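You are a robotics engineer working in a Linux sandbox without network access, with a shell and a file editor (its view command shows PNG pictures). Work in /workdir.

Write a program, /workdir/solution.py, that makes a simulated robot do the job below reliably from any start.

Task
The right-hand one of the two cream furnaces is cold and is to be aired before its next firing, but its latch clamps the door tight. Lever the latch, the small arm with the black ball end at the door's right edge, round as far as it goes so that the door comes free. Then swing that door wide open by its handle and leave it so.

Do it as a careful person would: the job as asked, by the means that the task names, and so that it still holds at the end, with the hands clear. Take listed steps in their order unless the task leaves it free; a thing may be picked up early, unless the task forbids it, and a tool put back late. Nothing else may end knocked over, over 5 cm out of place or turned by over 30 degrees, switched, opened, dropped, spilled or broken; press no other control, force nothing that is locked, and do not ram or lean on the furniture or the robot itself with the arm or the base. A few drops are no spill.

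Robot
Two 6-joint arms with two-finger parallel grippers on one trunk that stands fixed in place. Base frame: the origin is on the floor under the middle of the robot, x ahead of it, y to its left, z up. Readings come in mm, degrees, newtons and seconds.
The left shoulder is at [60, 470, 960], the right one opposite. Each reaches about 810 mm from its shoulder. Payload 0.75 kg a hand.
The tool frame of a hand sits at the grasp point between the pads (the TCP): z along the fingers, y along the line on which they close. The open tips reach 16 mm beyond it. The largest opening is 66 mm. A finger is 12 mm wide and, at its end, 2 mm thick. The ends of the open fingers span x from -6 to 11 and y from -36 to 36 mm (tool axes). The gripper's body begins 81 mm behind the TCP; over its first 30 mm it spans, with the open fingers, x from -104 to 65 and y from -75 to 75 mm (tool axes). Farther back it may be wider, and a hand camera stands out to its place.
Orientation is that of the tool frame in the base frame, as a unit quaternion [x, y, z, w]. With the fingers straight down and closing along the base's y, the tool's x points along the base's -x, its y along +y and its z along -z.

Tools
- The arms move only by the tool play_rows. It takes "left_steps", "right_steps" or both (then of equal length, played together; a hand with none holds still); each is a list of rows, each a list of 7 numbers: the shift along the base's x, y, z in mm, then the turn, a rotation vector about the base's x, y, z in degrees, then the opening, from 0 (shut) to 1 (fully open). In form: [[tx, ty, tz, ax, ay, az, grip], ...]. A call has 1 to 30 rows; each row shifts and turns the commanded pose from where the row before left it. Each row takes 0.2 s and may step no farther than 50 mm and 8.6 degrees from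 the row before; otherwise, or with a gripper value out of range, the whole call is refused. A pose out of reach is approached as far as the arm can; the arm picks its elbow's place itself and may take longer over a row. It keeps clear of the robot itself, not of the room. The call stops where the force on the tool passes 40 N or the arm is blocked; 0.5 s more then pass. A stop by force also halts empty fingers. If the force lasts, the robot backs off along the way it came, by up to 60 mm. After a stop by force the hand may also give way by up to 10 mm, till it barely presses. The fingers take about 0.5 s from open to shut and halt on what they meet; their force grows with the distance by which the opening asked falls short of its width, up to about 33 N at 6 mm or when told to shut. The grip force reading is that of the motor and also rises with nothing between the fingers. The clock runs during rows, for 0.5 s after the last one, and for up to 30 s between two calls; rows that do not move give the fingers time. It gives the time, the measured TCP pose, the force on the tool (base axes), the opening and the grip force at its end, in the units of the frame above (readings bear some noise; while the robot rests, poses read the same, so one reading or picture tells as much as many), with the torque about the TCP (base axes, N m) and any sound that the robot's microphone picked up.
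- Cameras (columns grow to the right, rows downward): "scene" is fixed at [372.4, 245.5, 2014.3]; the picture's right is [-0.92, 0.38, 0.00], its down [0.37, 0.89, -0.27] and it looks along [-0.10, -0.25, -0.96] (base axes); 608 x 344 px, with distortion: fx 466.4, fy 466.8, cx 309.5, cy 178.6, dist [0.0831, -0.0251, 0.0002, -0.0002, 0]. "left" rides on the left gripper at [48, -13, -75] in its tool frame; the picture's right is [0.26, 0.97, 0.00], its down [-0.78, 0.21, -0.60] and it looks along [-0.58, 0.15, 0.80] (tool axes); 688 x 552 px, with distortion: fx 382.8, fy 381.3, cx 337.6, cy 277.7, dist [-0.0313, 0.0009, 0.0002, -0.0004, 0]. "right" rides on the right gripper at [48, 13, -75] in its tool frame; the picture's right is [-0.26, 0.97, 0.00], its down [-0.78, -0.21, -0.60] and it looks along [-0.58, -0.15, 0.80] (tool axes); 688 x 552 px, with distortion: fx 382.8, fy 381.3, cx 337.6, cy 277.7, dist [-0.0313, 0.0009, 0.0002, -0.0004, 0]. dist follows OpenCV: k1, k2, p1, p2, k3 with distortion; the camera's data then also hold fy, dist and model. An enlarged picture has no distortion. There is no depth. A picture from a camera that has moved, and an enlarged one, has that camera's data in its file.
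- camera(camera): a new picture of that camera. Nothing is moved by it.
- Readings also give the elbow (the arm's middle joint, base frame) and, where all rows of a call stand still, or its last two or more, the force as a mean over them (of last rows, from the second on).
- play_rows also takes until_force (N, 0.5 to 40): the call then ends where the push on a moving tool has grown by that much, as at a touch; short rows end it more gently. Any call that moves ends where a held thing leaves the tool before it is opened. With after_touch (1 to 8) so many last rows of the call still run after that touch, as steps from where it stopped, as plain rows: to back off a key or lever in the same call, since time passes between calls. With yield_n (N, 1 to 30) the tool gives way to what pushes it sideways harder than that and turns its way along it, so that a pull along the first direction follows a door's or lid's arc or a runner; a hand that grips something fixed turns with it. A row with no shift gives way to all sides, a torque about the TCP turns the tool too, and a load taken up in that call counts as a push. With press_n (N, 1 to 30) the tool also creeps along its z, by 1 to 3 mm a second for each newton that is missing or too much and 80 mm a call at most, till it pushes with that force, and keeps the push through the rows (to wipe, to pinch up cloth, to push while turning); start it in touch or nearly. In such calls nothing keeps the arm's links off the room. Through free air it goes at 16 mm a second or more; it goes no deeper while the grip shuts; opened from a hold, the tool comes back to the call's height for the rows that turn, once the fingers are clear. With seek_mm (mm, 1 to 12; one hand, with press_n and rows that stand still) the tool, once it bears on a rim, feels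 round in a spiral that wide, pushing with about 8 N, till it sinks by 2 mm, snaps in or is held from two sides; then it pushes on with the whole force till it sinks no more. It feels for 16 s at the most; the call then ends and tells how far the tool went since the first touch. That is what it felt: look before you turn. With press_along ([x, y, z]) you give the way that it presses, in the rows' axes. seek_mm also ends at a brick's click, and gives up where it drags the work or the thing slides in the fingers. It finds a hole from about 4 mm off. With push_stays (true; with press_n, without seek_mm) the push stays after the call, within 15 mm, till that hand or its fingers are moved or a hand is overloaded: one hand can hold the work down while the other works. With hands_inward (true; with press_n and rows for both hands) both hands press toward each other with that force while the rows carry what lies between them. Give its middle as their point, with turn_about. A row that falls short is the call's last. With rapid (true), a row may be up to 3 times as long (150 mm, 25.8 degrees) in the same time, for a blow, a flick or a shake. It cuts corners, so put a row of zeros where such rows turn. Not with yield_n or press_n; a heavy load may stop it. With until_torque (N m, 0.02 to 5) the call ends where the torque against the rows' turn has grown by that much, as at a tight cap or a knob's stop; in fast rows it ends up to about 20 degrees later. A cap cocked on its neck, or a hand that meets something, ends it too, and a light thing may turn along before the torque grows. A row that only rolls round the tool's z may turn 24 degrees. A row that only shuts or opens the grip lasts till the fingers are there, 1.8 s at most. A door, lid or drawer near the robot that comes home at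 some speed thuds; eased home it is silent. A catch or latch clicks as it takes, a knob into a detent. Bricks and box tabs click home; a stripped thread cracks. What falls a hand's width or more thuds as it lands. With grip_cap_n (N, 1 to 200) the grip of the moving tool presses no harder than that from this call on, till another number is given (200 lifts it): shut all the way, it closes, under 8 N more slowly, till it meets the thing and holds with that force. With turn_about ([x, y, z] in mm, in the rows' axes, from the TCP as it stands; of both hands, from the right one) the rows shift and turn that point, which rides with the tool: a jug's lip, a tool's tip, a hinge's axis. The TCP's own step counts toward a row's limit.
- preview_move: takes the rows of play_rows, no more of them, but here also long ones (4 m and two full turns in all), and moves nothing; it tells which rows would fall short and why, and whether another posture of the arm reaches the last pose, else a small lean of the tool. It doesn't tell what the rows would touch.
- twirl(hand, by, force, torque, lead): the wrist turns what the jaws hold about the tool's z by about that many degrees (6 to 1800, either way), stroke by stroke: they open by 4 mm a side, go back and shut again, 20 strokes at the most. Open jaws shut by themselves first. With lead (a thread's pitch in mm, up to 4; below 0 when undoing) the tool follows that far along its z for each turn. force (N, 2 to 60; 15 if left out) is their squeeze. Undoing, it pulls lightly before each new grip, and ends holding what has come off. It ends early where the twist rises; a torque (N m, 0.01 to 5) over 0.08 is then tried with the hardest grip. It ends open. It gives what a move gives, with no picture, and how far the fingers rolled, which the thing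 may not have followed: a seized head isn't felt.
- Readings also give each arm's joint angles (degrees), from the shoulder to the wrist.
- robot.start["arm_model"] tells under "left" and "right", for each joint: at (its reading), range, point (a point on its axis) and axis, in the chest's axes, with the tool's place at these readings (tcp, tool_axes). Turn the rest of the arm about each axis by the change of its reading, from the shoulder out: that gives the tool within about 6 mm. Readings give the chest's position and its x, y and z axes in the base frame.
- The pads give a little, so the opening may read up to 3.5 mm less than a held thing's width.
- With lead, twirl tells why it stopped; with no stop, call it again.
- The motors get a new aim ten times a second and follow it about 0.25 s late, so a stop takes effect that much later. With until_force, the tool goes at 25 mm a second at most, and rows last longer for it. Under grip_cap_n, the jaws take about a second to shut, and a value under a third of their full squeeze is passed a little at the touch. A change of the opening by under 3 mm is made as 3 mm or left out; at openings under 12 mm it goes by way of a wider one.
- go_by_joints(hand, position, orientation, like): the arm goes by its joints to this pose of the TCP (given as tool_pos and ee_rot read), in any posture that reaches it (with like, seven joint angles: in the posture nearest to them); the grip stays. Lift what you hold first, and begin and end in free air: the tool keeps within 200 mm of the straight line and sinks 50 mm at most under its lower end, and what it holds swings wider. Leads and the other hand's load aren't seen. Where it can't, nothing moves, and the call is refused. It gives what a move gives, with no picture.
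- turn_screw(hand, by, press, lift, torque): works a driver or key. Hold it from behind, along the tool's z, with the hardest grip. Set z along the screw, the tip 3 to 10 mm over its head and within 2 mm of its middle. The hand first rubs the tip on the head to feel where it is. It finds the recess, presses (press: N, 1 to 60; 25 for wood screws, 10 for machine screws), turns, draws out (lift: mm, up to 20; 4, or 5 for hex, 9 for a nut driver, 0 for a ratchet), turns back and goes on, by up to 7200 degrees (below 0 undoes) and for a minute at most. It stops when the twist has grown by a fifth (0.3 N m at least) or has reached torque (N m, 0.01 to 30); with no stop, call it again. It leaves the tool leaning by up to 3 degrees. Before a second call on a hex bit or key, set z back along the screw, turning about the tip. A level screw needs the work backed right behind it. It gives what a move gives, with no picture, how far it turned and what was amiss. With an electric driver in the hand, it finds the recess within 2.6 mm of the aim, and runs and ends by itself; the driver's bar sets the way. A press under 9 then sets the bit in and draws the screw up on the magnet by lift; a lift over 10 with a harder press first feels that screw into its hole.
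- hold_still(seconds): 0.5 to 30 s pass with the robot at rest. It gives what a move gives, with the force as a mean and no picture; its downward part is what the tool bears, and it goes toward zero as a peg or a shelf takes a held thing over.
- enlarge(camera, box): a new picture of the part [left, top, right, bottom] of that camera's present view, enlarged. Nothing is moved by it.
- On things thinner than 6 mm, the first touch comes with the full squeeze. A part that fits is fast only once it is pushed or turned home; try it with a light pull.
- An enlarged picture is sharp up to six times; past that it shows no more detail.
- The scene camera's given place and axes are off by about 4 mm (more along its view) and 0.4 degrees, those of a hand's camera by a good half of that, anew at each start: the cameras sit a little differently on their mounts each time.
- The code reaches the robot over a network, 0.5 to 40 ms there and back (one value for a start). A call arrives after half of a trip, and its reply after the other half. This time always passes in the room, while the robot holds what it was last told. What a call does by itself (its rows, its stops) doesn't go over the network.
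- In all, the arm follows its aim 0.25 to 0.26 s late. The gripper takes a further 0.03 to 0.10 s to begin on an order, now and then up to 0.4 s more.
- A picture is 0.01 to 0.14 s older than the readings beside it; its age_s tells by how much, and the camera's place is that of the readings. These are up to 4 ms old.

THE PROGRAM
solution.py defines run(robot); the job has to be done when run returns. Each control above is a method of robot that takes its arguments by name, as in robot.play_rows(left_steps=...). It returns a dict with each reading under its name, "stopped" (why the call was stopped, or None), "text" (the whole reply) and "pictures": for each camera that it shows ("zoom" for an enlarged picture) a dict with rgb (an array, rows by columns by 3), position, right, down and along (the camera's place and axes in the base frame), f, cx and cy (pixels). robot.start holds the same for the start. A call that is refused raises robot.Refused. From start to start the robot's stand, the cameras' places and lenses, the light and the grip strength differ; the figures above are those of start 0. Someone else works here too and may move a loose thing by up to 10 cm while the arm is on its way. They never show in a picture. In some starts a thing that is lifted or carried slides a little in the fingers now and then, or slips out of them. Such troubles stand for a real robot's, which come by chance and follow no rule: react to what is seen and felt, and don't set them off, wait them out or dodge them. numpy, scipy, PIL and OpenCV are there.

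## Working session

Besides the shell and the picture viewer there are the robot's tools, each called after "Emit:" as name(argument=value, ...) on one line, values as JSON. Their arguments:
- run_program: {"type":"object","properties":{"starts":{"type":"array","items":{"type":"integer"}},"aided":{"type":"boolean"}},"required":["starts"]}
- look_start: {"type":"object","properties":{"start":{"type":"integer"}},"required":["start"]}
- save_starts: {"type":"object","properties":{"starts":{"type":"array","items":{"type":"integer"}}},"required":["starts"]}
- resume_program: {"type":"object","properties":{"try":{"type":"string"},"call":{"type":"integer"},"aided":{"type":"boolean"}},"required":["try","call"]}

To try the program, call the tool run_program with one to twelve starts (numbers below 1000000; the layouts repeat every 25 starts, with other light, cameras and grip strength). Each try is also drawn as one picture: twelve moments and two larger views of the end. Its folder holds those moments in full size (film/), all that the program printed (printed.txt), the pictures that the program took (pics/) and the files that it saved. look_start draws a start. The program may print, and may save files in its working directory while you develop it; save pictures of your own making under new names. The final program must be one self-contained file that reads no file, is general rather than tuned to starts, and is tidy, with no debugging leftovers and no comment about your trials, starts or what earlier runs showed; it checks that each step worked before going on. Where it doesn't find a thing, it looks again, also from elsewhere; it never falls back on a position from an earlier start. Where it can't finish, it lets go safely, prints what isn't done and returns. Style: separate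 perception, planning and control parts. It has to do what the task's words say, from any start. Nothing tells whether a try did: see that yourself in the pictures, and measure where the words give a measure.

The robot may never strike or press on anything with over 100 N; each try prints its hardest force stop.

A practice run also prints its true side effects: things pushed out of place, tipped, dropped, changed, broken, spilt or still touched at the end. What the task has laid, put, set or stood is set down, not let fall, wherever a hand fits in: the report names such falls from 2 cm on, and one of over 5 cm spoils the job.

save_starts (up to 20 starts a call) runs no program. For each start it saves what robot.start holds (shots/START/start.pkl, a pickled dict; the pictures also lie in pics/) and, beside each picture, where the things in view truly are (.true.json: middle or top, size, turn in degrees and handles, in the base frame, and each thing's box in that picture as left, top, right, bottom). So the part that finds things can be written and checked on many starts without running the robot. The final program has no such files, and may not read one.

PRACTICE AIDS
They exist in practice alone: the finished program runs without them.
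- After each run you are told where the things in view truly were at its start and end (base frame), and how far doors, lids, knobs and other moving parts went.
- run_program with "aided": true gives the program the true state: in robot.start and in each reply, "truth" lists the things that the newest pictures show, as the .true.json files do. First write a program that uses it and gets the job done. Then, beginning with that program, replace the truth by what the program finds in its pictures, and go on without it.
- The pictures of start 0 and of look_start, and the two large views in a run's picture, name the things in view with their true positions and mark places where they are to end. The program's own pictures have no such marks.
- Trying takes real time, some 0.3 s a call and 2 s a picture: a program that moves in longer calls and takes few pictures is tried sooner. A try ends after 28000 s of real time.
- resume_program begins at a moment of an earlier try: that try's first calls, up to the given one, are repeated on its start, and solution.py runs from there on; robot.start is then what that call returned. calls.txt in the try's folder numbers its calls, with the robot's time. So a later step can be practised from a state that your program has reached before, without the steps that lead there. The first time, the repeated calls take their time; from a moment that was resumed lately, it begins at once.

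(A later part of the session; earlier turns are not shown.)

```bash
cd /workdir && cat src/a_model.py src/c_plan.py
```

```text
"""Air the right-hand furnace: lever its latch round, then swing its door wide open by the handle.

Lengths are in mm, angles in degrees, forces in newtons. Poses are 4 x 4 matrices.
"""
import itertools

import cv2
import numpy as np
from scipy.ndimage import map_coordinates
from scipy.optimize import least_squares
from scipy.spatial.distance import cdist
from scipy.spatial.transform import Rotation


class Failed(Exception):
    """A step of the job could not be done."""


# ----------------------------------------------------------------------------- geometry

X, Y, Z = np.eye(3)


def unit(v):
    return v / np.linalg.norm(v, axis=-1, keepdims=True)


def pose(position=(0, 0, 0), rotation=np.eye(3)):
    position, rotation = np.asarray(position, float), np.asarray(rotation, float)
    out = np.zeros(np.broadcast_shapes(position.shape[:-1], rotation.shape[:-2]) + (4, 4))
    out[..., :3, :3], out[..., :3, 3], out[..., 3, 3] = rotation, position, 1
    return out


def shift(x=0, y=0, z=0):
    return pose((x, y, z))


def turn(axis, angle=1):
    """Turn about an axis through the origin; without an angle the axis is a rotation vector."""
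    vector = np.radians(np.asarray(angle, float)[..., None] * axis)
    return pose(rotation=Rotation.from_rotvec(vector.reshape(-1, 3)).as_matrix().reshape(vector.shape + (3,)))


def turn_of(frame):
    return np.degrees(Rotation.from_matrix(frame[:3, :3]).as_rotvec())


def inverse(frame):
    return np.linalg.inv(frame)


def place(frame, points):
    """Points given in a frame, expressed in its parent."""
    return np.asarray(points, float) @ np.swapaxes(frame[..., :3, :3], -1, -2) + (
        frame[..., None, :3, 3] if frame.ndim > 2 else frame[:3, 3])


def aim(position, heading, pitch, roll):
    """Tool pose: fingers along a heading, pitched downward; at roll 0 the camera hangs below."""
    return pose(position) @ turn(Z, heading) @ turn(Y, 90 + np.asarray(pitch)) @ turn(Z, roll)


def wrap(angle):
    return (angle + 180) % 360 - 180


# ----------------------------------------------------------------------------- the arms

SHOULDER = {"left": np.array([60., 470, 960]), "right": np.array([60., -470, 960])}
MIRROR = {"left": np.array([-1, 1, 1, -1, 1, -1]), "right": np.ones(6)}
JOINT_RANGE = np.array([[-175, 175], [-104, 70], [2, 178], [-175, 175], [-105, 126], [-175, 175]])
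JOINT_STIFFNESS = np.array([130, 190, 260, 85, 85, 10])  # N m per radian
UPPER_ARM, FOREARM, HAND = np.array([59.55, 0, 300]), 300.0, 199.7
FULL_GAP = 66.0
UPPER_ARM_BOXES = [((-17, -50, -15), (17, 50, 60)), ((-15, -30, 60), (15, 30, 300))]
BELOW_ELBOW, GRIPPER_BODY, FINGERS, FINGER_ENDS = slice(12, None), slice(20, 30), slice(30, None), slice(34, None)


def link_frames(hand, joints):
    """Frames of the upper arm, the forearm and the tool."""
    q = np.moveaxis(joints * MIRROR[hand], -1, 0)
    upper = pose(SHOULDER[hand]) @ turn(Z, q[0]) @ turn(Y, q[1])
    fore = upper @ pose(UPPER_ARM) @ turn(Y, q[2])
    return upper, fore, fore @ shift(z=FOREARM) @ turn(Z, q[3]) @ turn(Y, q[4]) @ turn(Z, q[5]) @ shift(z=HAND)


def tool_pose(hand, joints):
    return link_frames(hand, joints)[2]


def postures(hand, tool):
    """The four joint solutions for tool poses, as (..., 4, 6); NaN where there is none."""
    wrist = tool[..., :3, 3] - HAND * tool[..., :3, 2] - SHOULDER[hand]
    length, crook = np.linalg.norm(UPPER_ARM), np.arctan2(UPPER_ARM[0], UPPER_ARM[2])
    cosine = ((wrist ** 2).sum(-1) - length ** 2 - FOREARM ** 2) / (2 * length * FOREARM)
    bend = np.arccos(np.clip(cosine, -1, 1))
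    found = []
    for side in (1, -1):
        yaw = np.arctan2(side * wrist[..., 1], side * wrist[..., 0])
        lean = (np.arctan2(side * np.hypot(wrist[..., 0], wrist[..., 1]), wrist[..., 2]) - crook
                - np.arctan2(FOREARM * np.sin(bend), length + FOREARM * np.cos(bend)))
        rest = turn(Y, -np.degrees(lean + bend + crook)) @ turn(Z, -np.degrees(yaw)) @ tool
        for flip in (1, -1):
            found.append(np.stack([yaw, lean, bend + crook,
                                   np.arctan2(flip * rest[..., 1, 2], flip * rest[..., 0, 2]),
                                   flip * np.arccos(np.clip(rest[..., 2, 2], -1, 1)),
                                   np.arctan2(flip * rest[..., 2, 1], -flip * rest[..., 2, 0])], -1))
    joints = np.degrees(np.stack(found, -2)) * MIRROR[hand]
    return np.where((np.abs(cosine) <= 1)[..., None, None], joints, np.nan)


def joint_room(joints):
    """Degrees left to the nearest joint limit."""
    room = np.minimum(joints - JOINT_RANGE[:, 0], JOINT_RANGE[:, 1] - joints).min(-1)
    return np.nan_to_num(room, nan=-180)


def wrist_reach(joints):
    """How far the wrist stands in front of the shoulder's upright axis."""
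    lean, fore = np.radians(joints[..., 1]), np.radians(joints[..., 1] + joints[..., 2])
    return UPPER_ARM[0] * np.cos(lean) + UPPER_ARM[2] * np.sin(lean) + FOREARM * np.sin(fore)


def nearest_posture(hand, tool, joints):
    options = postures(hand, tool)
    options = options[joint_room(options) > 0]
    if not len(options):
        raise Failed(f"the {hand} arm cannot reach a pose")
    return options[np.abs(options - joints).sum(1).argmin()]


def yielded(hand, joints, force):
    """The joint aims with which the soft arm, standing at these joints, pushes with a force."""
    lever = (tool_pose(hand, joints + 0.01 * np.eye(6)) - tool_pose(hand, joints))[:, :3, 3] / 1000 / np.radians(0.01)
    return joints + np.degrees(lever @ force / JOINT_STIFFNESS)


def hull(frames, gap):
    """Spheres that cover an arm's links, as centres and radii."""
    upper = [(0, y, z, 28) for z in (0, 48) for y in (-28, 28)] + [(0, 0, z, 32) for z in range(110, 261, 50)]
    upper += [(x, y, 300, 32) for x in (0, 60) for y in (-28, 28)]
    fore = [(0, y, 50, 28) for y in (-25, 25)] + [(0, 0, z, 32) for z in range(100, 301, 40)]
    body = [(0, 0, -170, 36), (-8, 0, -125, 36), (-58, 0, -126, 20), (-100, 0, -121, 30)]
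    body += [(x, side * y, z, r) for side in (-1, 1) for x, y, z, r in ((0, 28, -93, 24), (0, 62, -93, 18), (53, 13, -82, 12))]
    finger = ((-12, 11, -55, 18), (12, 11, -55, 18), (0, 9, -26, 14), (0, 4, -5, 9), (0, 1, 11, 5))
    fingers = [(x, side * (gap / 2 + y), z, r) for x, y, z, r in finger for side in (-1, 1)]
    links = [np.array(spheres, float) for spheres in (upper, fore, body + fingers)]
    centres = [place(frame, link[:, :3]) for frame, link in zip(frames, links)]
    return np.concatenate(centres, -2), np.concatenate(links)[:, 3]


# ----------------------------------------------------------------------------- the furnace
# Its frame lies on the door's hinge at the latch's height: x into the furnace, y to the left.
# The door's frame is the same one, turned with the door.

BALL_RADIUS, CRANK = 16.4, 27.0
LATCH_AXIS = np.array([-70., -398, 0])
LATCH_TRAVEL, DOOR_TRAVEL = 120.0, 110.0
WIDE_OPEN = 0.85 * DOOR_TRAVEL
HANDLE = np.array([-54., -335, -76])
BODY_BOX = ((34, -412, -280), (520, 32, 212))
LEAF_BOX = ((-27, -355, -116), (28, 0, 130))
DOOR_BOXES = [LEAF_BOX, ((28, -310, -75), (42, -60, 90)), ((-8, -382, -15), (28, -355, 22))]
HANDLE_BOX = ((-59, -340, -110), (-30, -330, -42))
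LATCH_BOXES = [((-87, -430, -18), (0, -355, 45)), ((0, -414, -40), (34, -355, 52))]
BEHIND_FRONT = ((34, -3000, -2000), (3000, 3000, 2000))
NEIGHBOUR = shift(y=534)
ROBOT_BOXES = [((-3000, -3000, 0), (3000, 3000, 852)), ((-225, -25, 800), (-175, 25, 2000))] + [
    box for y in (-470, 470) for box in (((-150, y - 50, 800), (-30, y + 50, 915)), ((0, y - 60, 800), (120, y + 60, 925)))]
ELBOW_ROOM = 900.0


def door_frame(angle):
    return turn(Z, -np.asarray(angle))


def door_turn(start, end):
    """The angle by which the door opens as it carries a point from start to end."""
    return np.degrees(np.arctan2(np.cross(end, start)[2], end[:2] @ start[:2]))


def latch_frame(angle):
    """Frame at the ball's centre, turned with the latch."""
    return pose(LATCH_AXIS) @ turn(X, angle) @ shift(y=CRANK)


def ball_at(angle):
    return latch_frame(angle)[..., :3, 3]


# ----------------------------------------------------------------------------- planning

REST = np.array([-55., -45, 112, 0, 110, 0])
STANDOFF, BACK_OFF = 70.0, 45.0
HANDLE_GAP, RELEASE_GAP, GRIP_BACK, GRIP_RISE = 44.0, 20.0, 3.0, 28.0
LATCH_LAG, LATCH_SLIP = 15.0, 60.0
PAD_MIDDLE = np.array([3.0, 0, 5])
UNKNOWN_BEYOND, LEAN_LIMIT = 310.0, -76.0
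DEGREE_WORTH, HOLD_COST = 120.0, 180.0


def box_distance(points, frame, boxes):
    """Distance from each point to the nearest of some boxes; negative inside."""
    local = np.moveaxis(place(inverse(frame), points), -1, 0)
    distances = []
    for low, high in boxes:
        x, y, z = (np.maximum(a - v, v - b) for a, b, v in zip(low, high, local))
        outside = np.sqrt(np.maximum(x, 0) ** 2 + np.maximum(y, 0) ** 2 + np.maximum(z, 0) ** 2)
        distances.append(outside + np.minimum(np.maximum(np.maximum(x, y), z), 0))
    return np.min(distances, 0)


def sphere_distance(points, centres, radii):
    """Distance from each point to the nearest of some spheres."""
    return (cdist(points.reshape(-1, 3), centres) - radii).min(1).reshape(points.shape[:-1])


class Room:
    """What one arm has to keep clear of: the furnaces, the robot's deck, itself and the other arm."""

    def __init__(self, hand, furnace, other_joints, offsets, refused):
        self.hand, self.furnace, self.offsets, self.refused = hand, furnace, offsets, refused
        self.other = hull(link_frames("left" if hand == "right" else "right", other_joints), FULL_GAP)

    def leeway(self, read_joints, gap):
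        """How far, as a distance, postures are from those that the robot won't take. It judges by its own readings."""
        frames = link_frames(self.hand, read_joints)
        centres, radii = hull(frames, gap)
        limits = [(box_distance(centres[:, part], frames[0], UPPER_ARM_BOXES) - radii[part]).min(1) - keep_off
                  for part, keep_off in ((GRIPPER_BODY, 30), (FINGERS, 8))]
        limits += [np.linalg.norm((frames[2] @ shift(z=-70))[:, :3, 3] - SHOULDER[self.hand], axis=1) - 111]
        limits += [4 * joint_room(read_joints) - 6, 4 * (read_joints[:, 1] - LEAN_LIMIT), wrist_reach(read_joints) + 60]
        limits += [4 * np.abs(read_joints - posture).max(1) - 20 for posture in self.refused]
        return np.min(limits, 0)

    def clearance(self, joints, gap=FULL_GAP, door=None, working=False):
        """Free distance round the arm in these postures. A working hand may come closer, with its fingers on handle or latch."""
        result = np.full(joints.shape[:-1], -1000.0)
        valid = joint_room(joints) > -5
        if not valid.any():
            return result
        joints = joints[valid]
        centres, radii = hull(link_frames(self.hand, joints), gap)
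        if self.furnace is None:
            distance = UNKNOWN_BEYOND - centres[..., 0]
        else:
            frame = self.furnace.frame
            leaf = frame @ door_frame(self.furnace.door if door is None else door)
            distance = np.minimum(box_distance(centres, frame @ NEIGHBOUR, LATCH_BOXES + [BEHIND_FRONT, LEAF_BOX, HANDLE_BOX]),
                                  box_distance(centres, leaf, DOOR_BOXES))
            grips = np.minimum(box_distance(centres, frame, LATCH_BOXES), box_distance(centres, leaf, [HANDLE_BOX]))
            if working:
                distance[:, GRIPPER_BODY] += 3
                distance[:, FINGER_ENDS] += 8
                grips[:, FINGERS] = np.inf
            distance = np.minimum(distance, grips)
        distance = np.minimum(distance, ELBOW_ROOM - np.abs(centres[..., 1]))
        distance[:, BELOW_ELBOW] = np.minimum(distance, box_distance(centres, pose(), ROBOT_BOXES))[:, BELOW_ELBOW]
        distance = np.minimum(distance, sphere_distance(centres, *self.other))
        result[valid] = np.minimum((distance - radii).min(1), self.leeway(joints - self.offsets, gap))
        return result


def route(room, start, goal, gap):
    """Joint waypoints from start to goal that keep clear of the room: by a wide margin, or else as clear as the ends are."""
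    ends = room.clearance(np.array([start, goal]), gap)
    random = np.random.default_rng(0)
    vias = start + random.random((900, 1)) * (goal - start) + random.normal(size=(900, 6)) * random.uniform(5, 60, (900, 1))

    def free(a, b):
        line = np.linspace(a, b, int(np.abs(b - a).max() / 4) + 2)
        from_ends = np.abs(line[:, None] - np.array([start, goal])).max(2)
        wanted = np.minimum(ends + from_ends, np.maximum(ends, 10) + 0.3 * from_ends).min(1) - 3
        return (room.clearance(line, gap) >= np.minimum(wanted, margin)).all()

    def length(path):
        return np.linalg.norm(np.diff([start, *path, goal], axis=0) * (1, 1, 1, 0.4, 0.5, 0.2), axis=1).sum()

    for margin in (np.clip(ends.max() - 8, 15, 35), np.clip(ends.min() - 3, 3, 12)):
        if free(start, goal):
            return [goal]
        firsts, lasts = [], []
        for via in sorted(vias[room.clearance(vias, gap) > margin], key=lambda via: length([via])):
            first, last = free(start, via), free(via, goal)
            if first and last:
                return [via, goal]
            firsts, lasts = firsts + [via] * int(first), lasts + [via] * int(last)
        for pair in sorted(itertools.product(firsts[:30], lasts[:30]), key=length):
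            if free(*pair):
                return [*pair, goal]
    raise Failed(f"the {room.hand} arm finds no free way")


def resting(room):
    """The drawn-in posture, swivelled at the shoulder as far as an open door asks."""
    options = REST + np.outer((0, 20, 40, 55), np.eye(6)[0])
    return options[np.minimum(room.clearance(options), 40).argmax()]


def strain(joints):
    """How near postures come to a joint limit, a stretched elbow or a straight wrist."""
    shortfalls = [(15 - joint_room(joints)) / 5, (60 - joints[..., 2]) / 10, (30 - np.abs(joints[..., 4])) / 8]
    return np.nan_to_num((np.maximum(shortfalls, 0) ** 2).sum(0), nan=np.inf)


def easiest(room, tools, joints, margin):
    """The free posture for one of these tool poses that is most easily taken from the present one."""
    options = postures(room.hand, tools).reshape(-1, 6)
    options = options[room.clearance(options) > margin]
    if not len(options):
        raise Failed(f"the {room.hand} arm finds no free posture")
    return options[(strain(options) + np.abs(options - joints).sum(1) / 100).argmin()]


def viewpoints(room, picture, parts, tools, near, way_cost, margin):
    """Postures for those tool poses from which the camera sees these parts of the furnace well.

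    The best come first, and each is unlike the others. Each degree away from the near posture costs a little.
    """
    options = postures(room.hand, tools)
    usable = (room.clearance(options) > margin) & (strain(options) < 4)
    effort = np.where(usable, 10 * strain(options) + way_cost * np.abs(options - near).sum(-1), np.inf)
    rated = []
    for tool, joints, efforts in zip(tools, options, effort):
        if np.isfinite(efforts.min()):
            camera = tool @ picture.mount
            points, _, weights, part = room.furnace.outline(camera[:3, 3])
            seen = place(inverse(camera) @ room.furnace.frame, points)
            worth = weights * np.isin(part, parts) * picture.shows(seen) * np.minimum(1, 320 / np.linalg.norm(seen, axis=1))
            rated.append((worth.sum() - efforts.min(), joints[efforts.argmin()]))
    chosen = []
    for _, joints in sorted(rated, key=lambda entry: -entry[0]):
        if all(np.abs(joints - other).max() > 40 for other in chosen):
            chosen.append(joints)
    return chosen


def overviews(room, picture, parts):
    """Viewpoints out of the whole space in front of the furnace."""
    _, y, z = room.furnace.frame[:3, 3]
    grid = np.array(list(itertools.product((150, 240, 330), y + np.arange(-560, 141, 100), [z + 30], range(-60, 61, 20), (-90, 0, 90))))
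    return viewpoints(room, picture, parts, aim(grid[:, :3], grid[:, 3], 20, grid[:, 4]), REST, 0.025, 40)


def latch_grip(furnace, angle, back=0.0, roll=0.0):
    """Tool pose at the ball: fingers along the latch's axis, closing along the ball's way."""
    return furnace.frame @ latch_frame(angle) @ aim((-back, 0, 0), 0, 0, roll - 90) @ pose(-PAD_MIDDLE)


def plan_latch(room, angle):
    """The posture in front of the ball, and the hand's roll, from which the wrist can turn the latch to its stop."""
    best = (np.inf, None, None)
    for roll in (-LATCH_LAG, 180 - LATCH_LAG):
        turns = np.linspace(angle, LATCH_TRAVEL, 13)
        tools = [latch_grip(room.furnace, angle, back, roll) for back in (STANDOFF, STANDOFF / 2)]
        tools += [latch_grip(room.furnace, a, 0, roll + slip) for a, slip in zip(turns, np.linspace(0, LATCH_SLIP, 13))]
        paths = postures(room.hand, np.array(tools))
        smooth = np.abs(np.diff(paths, axis=0)).max((0, 2)) < 40
        costs = np.where(smooth & (room.clearance(paths, 40, working=True).min(0) > 0), strain(paths).sum(0) + abs(roll) / 45, np.inf)
        if costs.min() < best[0]:
            best = (costs.min(), paths[0, costs.argmin()], roll)
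    if best[1] is None:
        raise Failed("the latch is out of reach")
    return best[1:]


def handle_grip(furnace, door, slant, pitch, roll, back=0.0):
    """Tool pose at the handle; slant is the fingers' heading against the door's normal. Steep fingers take it higher up."""
    spot = HANDLE + np.multiply.outer(GRIP_RISE * np.sin(np.radians(pitch)), Z)
    return furnace.frame @ door_frame(door) @ aim(spot, slant, pitch, roll) @ shift(z=-back - GRIP_BACK)


class Swing:
    """One hold on the handle: the door angles passed, the hand's slant at each, and the posture to begin from."""

    def __init__(self, angles, slants, pitch, roll, standoff):
        self.angles, self.slants, self.pitch, self.roll, self.standoff = angles, slants, pitch, roll, standoff

    def grip(self, furnace, door, back=0.0, lead=0.0):
        """Tool pose at a door angle; the slant may run ahead by a lead, since the soft arm trails its command."""
        return handle_grip(furnace, door, np.interp(door + lead, self.angles, self.slants), self.pitch, self.roll, back)


def plan_swing(room, limit):
    """The first of the holds on the handle that open the door farthest, up to a limit; None if none is worth taking.

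    The handle is a round bar, so the hand may slant on it as the door turns. Dynamic programming, from the limit
    backward, picks that slant and the angle at which to let go or to take a new hold.
    """
    furnace = room.furnace
    angles = np.linspace(furnace.door, limit, max(2, int(limit - furnace.door) + 2))
    roll, pitch, slant = np.meshgrid((0., 180), (10., 20, 30, 40, 56), np.arange(-42., 43, 3), indexing="ij")

    def reachable(door, back, gap, among):
        joints = postures(room.hand, handle_grip(furnace, door, slant, pitch, roll, back))
        joints[~among] = np.nan
        return joints, room.clearance(joints, gap, door, working=True)

    def backed_off(joints, door, distances, gap, among):
        for back in distances:
            after, clearance = reachable(door, back, gap, among)
            among, joints = among & (clearance > 10) & (np.abs(after - joints).max(-1) < 30), after
        return joints, among

    onward, later, value = [], np.full(slant.shape + (4, 6), np.nan), np.full(slant.shape + (4,), np.inf)
    for door in angles[::-1]:
        joints, clearance = reachable(door, 0, 6, np.ones(value.shape, bool))
        usable = (clearance > 10) & (joints[..., 2] > 35)
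        cost = strain(joints) + (np.maximum(25 - clearance, 0) / 6) ** 2 + ((slant / 45) ** 2 + roll / 900)[..., None]
        choices = []
        for step in (-1, 0, 1):
            jump = np.abs(np.roll(later, -step, 2) - joints).max(-1)
            choices.append(np.where(jump < 10, np.roll(value, -step, 2) + abs(step) + (jump / 4) ** 2, np.inf))
        going_on = cost + np.min(choices, 0)
        square = usable & np.isfinite(going_on) & (np.abs(slant) <= 33)[..., None]
        standoff, can_come = backed_off(joints, door, (0, STANDOFF / 2, STANDOFF), HANDLE_GAP, square)
        new_hold = np.where(can_come, going_on + HOLD_COST + 15 * cost + (slant[..., None] / 5) ** 2, np.inf)
        letting_go = min(DEGREE_WORTH * (limit - door) * (1 + (limit - door) / 10), new_hold.min())
        can_leave = backed_off(joints, door, (BACK_OFF / 2, BACK_OFF), RELEASE_GAP, usable & ~(going_on < cost + letting_go))[1]
        choices.append(np.where(can_leave, letting_go, np.inf))
        later, value = joints, np.where(usable, cost + np.min(choices, 0), np.inf)
        onward.insert(0, np.argmin(choices, 0))

    if np.isinf(new_hold.min()):
        return None
    r, p, s, branch = first = np.unravel_index(new_hold.argmin(), value.shape)
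    slants = []
    for choice in onward:
        slants.append(slant[r, p, s])
        if choice[r, p, s, branch] == 3:
            break
        s += choice[r, p, s, branch] - 1
    angles = angles[:len(slants)]
    worth_it = np.ptp(angles) > (6 if furnace.door > WIDE_OPEN + 1 else 2)
    return Swing(angles, slants, pitch[r, p, 0], roll[r, p, 0], standoff[first]) if worth_it else None


def lookouts(room, picture, swing):
    """Viewpoints close to where a hold on the handle begins."""
    tools = [handle_grip(room.furnace, swing.angles[0], swing.slants[0] + aside, swing.pitch, roll, STANDOFF + back)
             for aside, roll, back in itertools.product((-12, 0, 12), range(-135, 181, 45), (0, 40))]
    return viewpoints(room, picture, DOOR_PARTS, np.array(tools), swing.standoff, 0.3, 10)
```

```bash
cd /workdir && cat src/d_ctl.py src/e_job.py
```

```text
# ----------------------------------------------------------------------------- control

WEIGHT_AID = np.array([0, 0, 3.0])
EMPTY_GAP = 2.0
RELAXED, FORCE_LIMIT, LATCH_LIFT = 11.0, 36.0, 10.0


class Arm:
    """Moves one arm. Its poses and joints are the readings as corrected by the survey."""

    def __init__(self, robot, hand, survey):
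        self.robot, self.hand, self.survey = robot, hand, survey
        self.reading = robot.start
        self.command = self.read_tool
        self.opening = FULL_GAP
        self.fell_short = False
        self.refused = []
        self.view = Picture(robot.start["pictures"][hand], self.read_tool, self.tool, FULL_GAP)

    @property
    def read_tool(self):
        rotation = Rotation.from_quat(self.reading[self.hand + "_ee_rot"]).as_matrix()
        return pose(self.reading[self.hand + "_tool_pos"], rotation)

    @property
    def read_joints(self):
        return np.delete(self.reading[self.hand + "_joint angles"], 2)

    @property
    def offsets(self):
        return self.survey.offsets[self.hand]

    @property
    def joints(self):
        return self.read_joints + self.offsets

    @property
    def tool(self):
        return tool_pose(self.hand, self.joints) @ inverse(tool_pose(self.hand, self.read_joints)) @ self.read_tool

    @property
    def gap(self):
        return self.reading[self.hand + "_finger_gap"]

    @property
    def force(self):
        return np.linalg.norm(self.reading[self.hand + "_contact_force"])

    def picture(self):
        data = self.robot.camera(camera=self.hand)["pictures"][self.hand]
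        return Picture(data, self.read_tool, self.tool, self.gap)

    def accept(self, reading, command):
        """Take in a reply; True unless the move was stopped or fell short."""
        self.reading = reading
        self.fell_short = "out of reach" in reading["text"]
        done = not (reading["stopped"] or self.fell_short)
        self.command = command if done else self.read_tool
        return done

    def go(self, goal):
        """Go to a posture by the joints, in pieces short enough to stay on the straight line; False if one is refused."""
        pieces = int(np.abs((goal - self.joints) * (1, 1, 1, 0.7, 0.7, 0.5)).max() / 35) + 1
        for joints in np.linspace(self.joints, goal, pieces + 1)[1:] - self.offsets:
            joints = np.clip(joints, JOINT_RANGE[:, 0] + 1, JOINT_RANGE[:, 1] - 1)
            tool = tool_pose(self.hand, joints)
            try:
                reading = self.robot.go_by_joints(
                    hand=self.hand, position=tool[:3, 3].tolist(), like=np.insert(joints, 2, 0).tolist(),
                    orientation=Rotation.from_matrix(tool[:3, :3]).as_quat().tolist())
            except self.robot.Refused:
                self.refused.append(joints)
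                return False
            if not self.accept(reading, tool):
                raise Failed(f"the {self.hand} arm was stopped on its way")
        return True

    def play(self, command, row_length=10.0, rest=0):
        """Move the commanded pose along a straight line, then stand still for some rows."""
        move, twist = command[:3, 3] - self.command[:3, 3], turn_of(command @ inverse(self.command))
        count = min(int(max(np.linalg.norm(move) / row_length, np.linalg.norm(twist) / 6)) + 1, 30 - rest)
        grip = self.opening / FULL_GAP
        rows = [[*(move / count).tolist(), *(twist / count).tolist(), grip]] * count + [[0] * 6 + [grip]] * rest
        try:
            return self.accept(self.robot.play_rows(**{self.hand + "_steps": rows}), command)
        except self.robot.Refused as refusal:
            raise Failed(f"the {self.hand} arm refuses a move") from refusal

    def set_opening(self, gap):
        if gap != self.opening:
            self.opening = gap
            self.play(self.command, rest=3)

    def nudge(self, target, gain=1.0):
        """Move the command by what the tool lacks of a target, which keeps the allowance for the arm's sag."""
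        tool = self.tool
        rotation = turn(gain * turn_of(target @ inverse(tool))) @ self.command
        return self.play(pose(self.command[:3, 3] + gain * (target[:3, 3] - tool[:3, 3]), rotation[:3, :3]))

    def settle(self, target):
        """Bring the tool to a nearby target; False if something is in the way."""
        for gain in (1, 0.8, 0.8, 0.8):
            if np.linalg.norm(target[:3, 3] - self.tool[:3, 3]) < 2:
                break
            if not self.nudge(target, gain):
                return False
        return True

    def push(self, target, force, row_length=10.0):
        """Head for a pose with the soft joints strained so that the hand pushes with a force there."""
        joints = yielded(self.hand, nearest_posture(self.hand, target, self.joints), force + WEIGHT_AID)
        return self.play(tool_pose(self.hand, joints - self.offsets), row_length)

    def stiffness(self, direction):
        """Newtons for each millimetre that the tool is held back along a direction."""
        give = tool_pose(self.hand, yielded(self.hand, self.joints, direction)) - tool_pose(self.hand, self.joints)
        return 1 / (give[:3, 3] @ direction)

    def let_go(self, gap, back):
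        """Stop pushing, open the fingers and draw them straight back; a hand that is held up rises a little first."""
        if self.force > RELAXED:
            self.push(self.tool, np.zeros(3))
        held = self.tool
        self.set_opening(gap)
        self.nudge(held @ shift(z=-back / 2))
        for _ in range(4):
            if self.nudge(held @ shift(z=-back)):
                return
            self.nudge(shift(z=8) @ self.tool)
        raise Failed(f"the {self.hand} hand does not come away")


def lever_latch(arm, furnace):
    """With the ball in the fingers, turn the latch to its stop by wrist and arm together; returns the angle felt.

    While the latch lags, the push along the ball's way grows and the wrist waits, lest the ball roll off the pads.
    While the ball climbs, some lift makes up for the friction in the joints that raise the hand.
    """
    to_furnace = inverse(furnace.frame)
    taken = to_furnace @ arm.tool
    axis = taken[:3, 3] - (ball_at(furnace.latch) - LATCH_AXIS)
    angle, roll, advance, force, stalls = furnace.latch, 0.0, 0.0, 14.0, 0
    while stalls < (2 if angle > LATCH_TRAVEL - 25 else 6) and roll < angle - furnace.latch + LATCH_SLIP and arm.gap > 26:
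        ahead = turn(X, angle + 7)[:3, :3]
        wrist = turn(X, roll + np.clip(advance + 5, 6, 12)) @ taken
        target = furnace.frame @ pose(axis + CRANK * ahead[:, 1], wrist[:3, :3])
        lift = np.interp(angle, (25, 50, 80, 105), (0, LATCH_LIFT, LATCH_LIFT, 0))
        unhindered = arm.push(target, force * furnace.frame[:3, :3] @ ahead[:, 2] + lift * Z, 20)
        now = to_furnace @ arm.tool
        crank = now[:3, 3] - axis
        advance = wrap(np.degrees(np.arctan2(crank[2], crank[1])) - angle)
        angle, roll = angle + advance, roll + turn_of(now @ inverse(turn(X, roll) @ taken))[0]
        stalls = 0 if advance > 2 else stalls + (1 if unhindered else 2)
        spare = FORCE_LIMIT - arm.force if unhindered else -3
        force = np.clip(force + np.clip(min(0.7 * (7 - advance), spare / 2), -3, 4), 6, 30)
    return angle


def swing_door(arm, furnace, swing):
    """With the handle in the fingers, lead the door along its arc; returns the angle reached.

    Each step starts from where the hand is, so no strain builds up against the hinge. Where the arm's room ends
    the swing, the hand's own place on the arc counts, which is skewed a little from the door's angle.
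    """
    to_furnace = inverse(furnace.frame)
    taken = place(to_furnace, arm.tool[:3, 3])
    radius = np.linalg.norm(taken[:2])
    skew = door_turn(place(to_furnace, swing.grip(furnace, furnace.door)[:3, 3]), taken)
    end = DOOR_TRAVEL + 4 if swing.angles[-1] > DOOR_TRAVEL - 1 else swing.angles[-1] - skew
    angle, force, stalls = furnace.door, 3.0, 0
    while angle < end - 0.5 and stalls < (1 if angle > min(end, DOOR_TRAVEL) - 3 else 7):
        spot = place(to_furnace, arm.tool[:3, 3])
        spot[2] = taken[2]
        way = furnace.frame[:3, :3] @ unit(np.cross(spot, Z))
        stiffness = arm.stiffness(way)
        careful = stalls or angle < 3 or angle > DOOR_TRAVEL - 9
        step = min(np.clip(10 / stiffness, 4, 12) if careful else 24, np.radians(end - angle) * radius)
        ahead = np.degrees(step / radius)
        wrist = swing.grip(furnace, angle + skew + ahead, lead=2)
        arm.push(pose(place(furnace.frame @ door_frame(ahead), spot), wrist[:3, :3]), force * way, 8)
        if arm.gap < EMPTY_GAP:
            break
        advance = door_turn(spot, place(to_furnace, arm.tool[:3, 3]))
        angle += advance
        if arm.fell_short:
            break
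        stalls = stalls + 1 if advance < 0.3 * ahead else 0
        force = np.clip(force + np.clip(0.6 * stiffness * np.radians(0.85 * ahead - advance) * radius, -5, 4), 0, 28)
    return angle


# ----------------------------------------------------------------------------- the job

SEARCH_POSES = [[((240, -330, 1110), -35), ((190, -270, 1110), 0)],
                [((250, -560, 1130), -45), ((220, -420, 1080), -10), ((190, -150, 1080), -10)],
                [((170, -10, 1110), 0)]]
HANDOVER = 28.0
LATCH_DONE = LATCH_TRAVEL - 6


class Job:
    """The steps of the job, each with its check by sight."""

    def __init__(self, robot):
        self.survey = Survey()
        self.left, self.right = (Arm(robot, hand, self.survey) for hand in ("left", "right"))
        self.furnace = None
        self.holding = None

    def room(self, arm):
        other = self.right if arm is self.left else self.left
        return Room(arm.hand, self.furnace, other.joints, arm.offsets, arm.refused)

    def travel(self, arm, goal):
        for _ in range(4):
            if all(arm.go(waypoint) for waypoint in route(self.room(arm), arm.joints, goal, max(arm.opening, arm.gap))):
                return
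        raise Failed(f"the {arm.hand} arm refuses to go where it is needed")

    def rest(self, arm):
        self.travel(arm, resting(self.room(arm)))
        arm.set_opening(FULL_GAP)

    def release(self, gap, back):
        arm, self.holding = self.holding, None
        arm.let_go(gap, back)

    def note(self, arm, seen):
        """Add a sighting to the survey; returns it as seen with the arm's new corrections."""
        from_tool = inverse(arm.tool) @ seen.frame
        self.survey.add(arm.hand, arm.read_joints, from_tool)
        self.furnace = Furnace(self.survey.frame, seen.door, seen.latch)
        return Furnace(arm.tool @ from_tool, seen.door, seen.latch, seen.match)

    def look(self, arm, door_doubt=KNOWN, latch_doubt=KNOWN):
        """The furnace as this hand's camera sees it now, or None."""
        picture = arm.picture()
        place_doubt, turn_doubt = (5, 1.5) if self.survey.count(arm.hand) else (12, 3.5)
        for factor in (1, 2):
            doubt = factor * np.array([place_doubt] * 3 + [turn_doubt] * 3 + [factor * door_doubt, latch_doubt])
            seen = fit_furnace(picture, self.furnace, arm.tool[:3, 3], doubt, 700 * factor)
            if seen.match > FAIR_MATCH:
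                return self.note(arm, seen) if seen.door < 1 else seen
        return None

    def look_from(self, arm, places, wanted=1, **doubts):
        """Go from viewpoint to viewpoint until enough of them have shown the furnace; returns the last sighting."""
        for joints in places[:wanted + 3]:
            self.travel(arm, joints)
            arm.set_opening(FULL_GAP)
            seen = self.look(arm, **doubts)
            wanted -= seen is not None
            if not wanted:
                return seen
        raise Failed(f"the {arm.hand} camera does not make out the furnace")

    def look_around(self, arm, parts, wanted=1, **doubts):
        return self.look_from(arm, overviews(self.room(arm), arm.view, parts), wanted, **doubts)

    def find_furnace(self):
        """Draw both arms in, then find the right-hand furnace with the right camera."""
        self.furnace = None
        self.survey.forget()
        for arm in (self.left, self.right):
            if not (arm.go(np.concatenate([arm.joints[:1], REST[1:5], arm.joints[5:]])) and arm.go(REST)):
                self.rest(arm)
        arm, found = self.right, []
        for group in SEARCH_POSES:
            for position, heading in group:
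                self.travel(arm, easiest(self.room(arm), aim(position, heading, 20, -90), arm.joints, 20))
                found += [(furnace, arm.read_joints, arm.tool) for furnace in furnaces_in(arm.picture())]
            if found:
                break
        else:
            raise Failed("no furnace is in sight")
        rightmost = min(furnace.frame[1, 3] for furnace, _, _ in found)
        for furnace, joints, tool in found:
            if furnace.frame[1, 3] < rightmost + 200:
                self.survey.add(arm.hand, joints, inverse(tool) @ furnace.frame)
        self.furnace = Furnace(self.survey.frame)

    def furnace_is_there(self):
        """Confirm the furnace with the left camera, which also surveys that arm."""
        if self.furnace is None:
            return False
        self.look_around(self.left, ALL_PARTS, wanted=2)
        self.rest(self.left)
        return True

    def take_ball(self):
        """Centre the fingers on the ball by sight and shut them; returns the furnace as seen."""
        arm = self.right
        standoff, roll = plan_latch(self.room(arm), self.furnace.latch)
        self.travel(arm, standoff)
        seen = self.look(arm) or self.furnace
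        self.holding = arm
        for back in (30, 0, 0, 0, 0, 0, 0):
            ball = find_ball(arm.picture(), seen.ball())
            if ball is not None:
                seen = Furnace(pose(ball - seen.ball()) @ seen.frame, seen.door, seen.latch)
            if not back and (np.abs(place(inverse(arm.tool), seen.ball()) - PAD_MIDDLE) < (2, 4, 2)).all():
                break
            arm.nudge(latch_grip(seen, seen.latch, back, roll), 0.9)
        arm.set_opening(0)
        if not 27 < arm.gap < 38:
            raise Failed("the fingers miss the ball")
        return seen

    def free_latch(self):
        self.furnace.latch = lever_latch(self.right, self.take_ball())
        self.release(FULL_GAP, STANDOFF)

    def latch_is_round(self):
        """Measure the latch's angle from in front of its axis, or else from elsewhere."""
        arm = self.right
        front = self.furnace.frame @ aim(LATCH_AXIS + (-STANDOFF - 30, 10, 0), 0, 5, -90)
        self.travel(arm, easiest(self.room(arm), front, arm.joints, 15))
        seen = self.look(arm, latch_doubt=25) or self.look_around(arm, (DOOR, BALL), latch_doubt=30)
        return seen.latch > LATCH_DONE

    def take_handle(self, arm, swing):
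        """Bring the fingers round the handle by sight and shut them."""
        seen = self.look_from(arm, lookouts(self.room(arm), arm.view, swing), door_doubt=2 if self.furnace.door > 1 else KNOWN)
        arm.set_opening(HANDLE_GAP)
        self.travel(arm, swing.standoff)
        self.holding = arm
        if arm.settle(swing.grip(seen, seen.door, 25)) and arm.settle(swing.grip(seen, seen.door)):
            arm.set_opening(0)
        if not EMPTY_GAP < arm.gap < 16:
            raise Failed("the fingers miss the handle")
        self.furnace.door = seen.door

    def pull_door(self, arm, limit):
        """Swing the door toward a limit with one hand, hold after hold, while a further hold is worth taking."""
        for _ in range(3):
            swing = plan_swing(self.room(arm), limit)
            if swing is None:
                break
            self.take_handle(arm, swing)
            self.furnace.door = swing_door(arm, self.furnace, swing)
            self.release(RELEASE_GAP, BACK_OFF)
        self.rest(arm)

    def open_door(self):
        """The right hand pulls the door ajar, and the left one swings it wide."""
        if self.furnace.door < HANDOVER / 2:
            self.pull_door(self.right, HANDOVER)
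        if self.furnace.door > HANDOVER / 2:
            self.pull_door(self.left, DOOR_TRAVEL)

    def door_is_wide_open(self):
        """Measure the door's angle with the left hand clear of it, then draw the right arm in too."""
        self.rest(self.left)
        self.furnace.door = max(self.look_around(self.right, DOOR_PARTS, door_doubt=4).door, 0)
        self.rest(self.right)
        return self.furnace.door > WIDE_OPEN

    def withdraw(self):
        """Let go and draw the arms in, as far as that is safe."""
        try:
            if self.holding:
                self.release(min(self.holding.gap + 14, FULL_GAP), BACK_OFF)
            self.rest(self.right)
            self.rest(self.left)
        except Failed as failure:
            print(f"The arms stay where they are: {failure}.")

    def attempt(self, step):
        """Do a step and return its result; if it fails, withdraw and return None."""
        try:
            return step()
        except Failed as failure:
            print(f"Setback: {failure}.")
            self.withdraw()
            return None

    def achieve(self, step, check, tries):
        """Do a step, anew from where things stand, until its check shows that it has worked."""
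        for _ in range(tries):
            self.attempt(step)
            if self.attempt(check):
                return True
        return False


def run(robot):
    job = Job(robot)
    stages = [(job.find_furnace, job.furnace_is_there, 2, "the right-hand furnace is not found"),
              (job.free_latch, job.latch_is_round, 10, "the latch is not levered round"),
              (job.open_door, job.door_is_wide_open, 5, "the door is not swung wide open")]
    for index, (step, check, tries, _) in enumerate(stages):
        if not job.achieve(step, check, tries):
            job.withdraw()
            print(f"Not done: {', '.join(stage[-1] for stage in stages[index:])}.")
            return
    print(f"Done: the latch is at {job.furnace.latch:.0f} degrees and the door stands open at {job.furnace.door:.0f}.")
```

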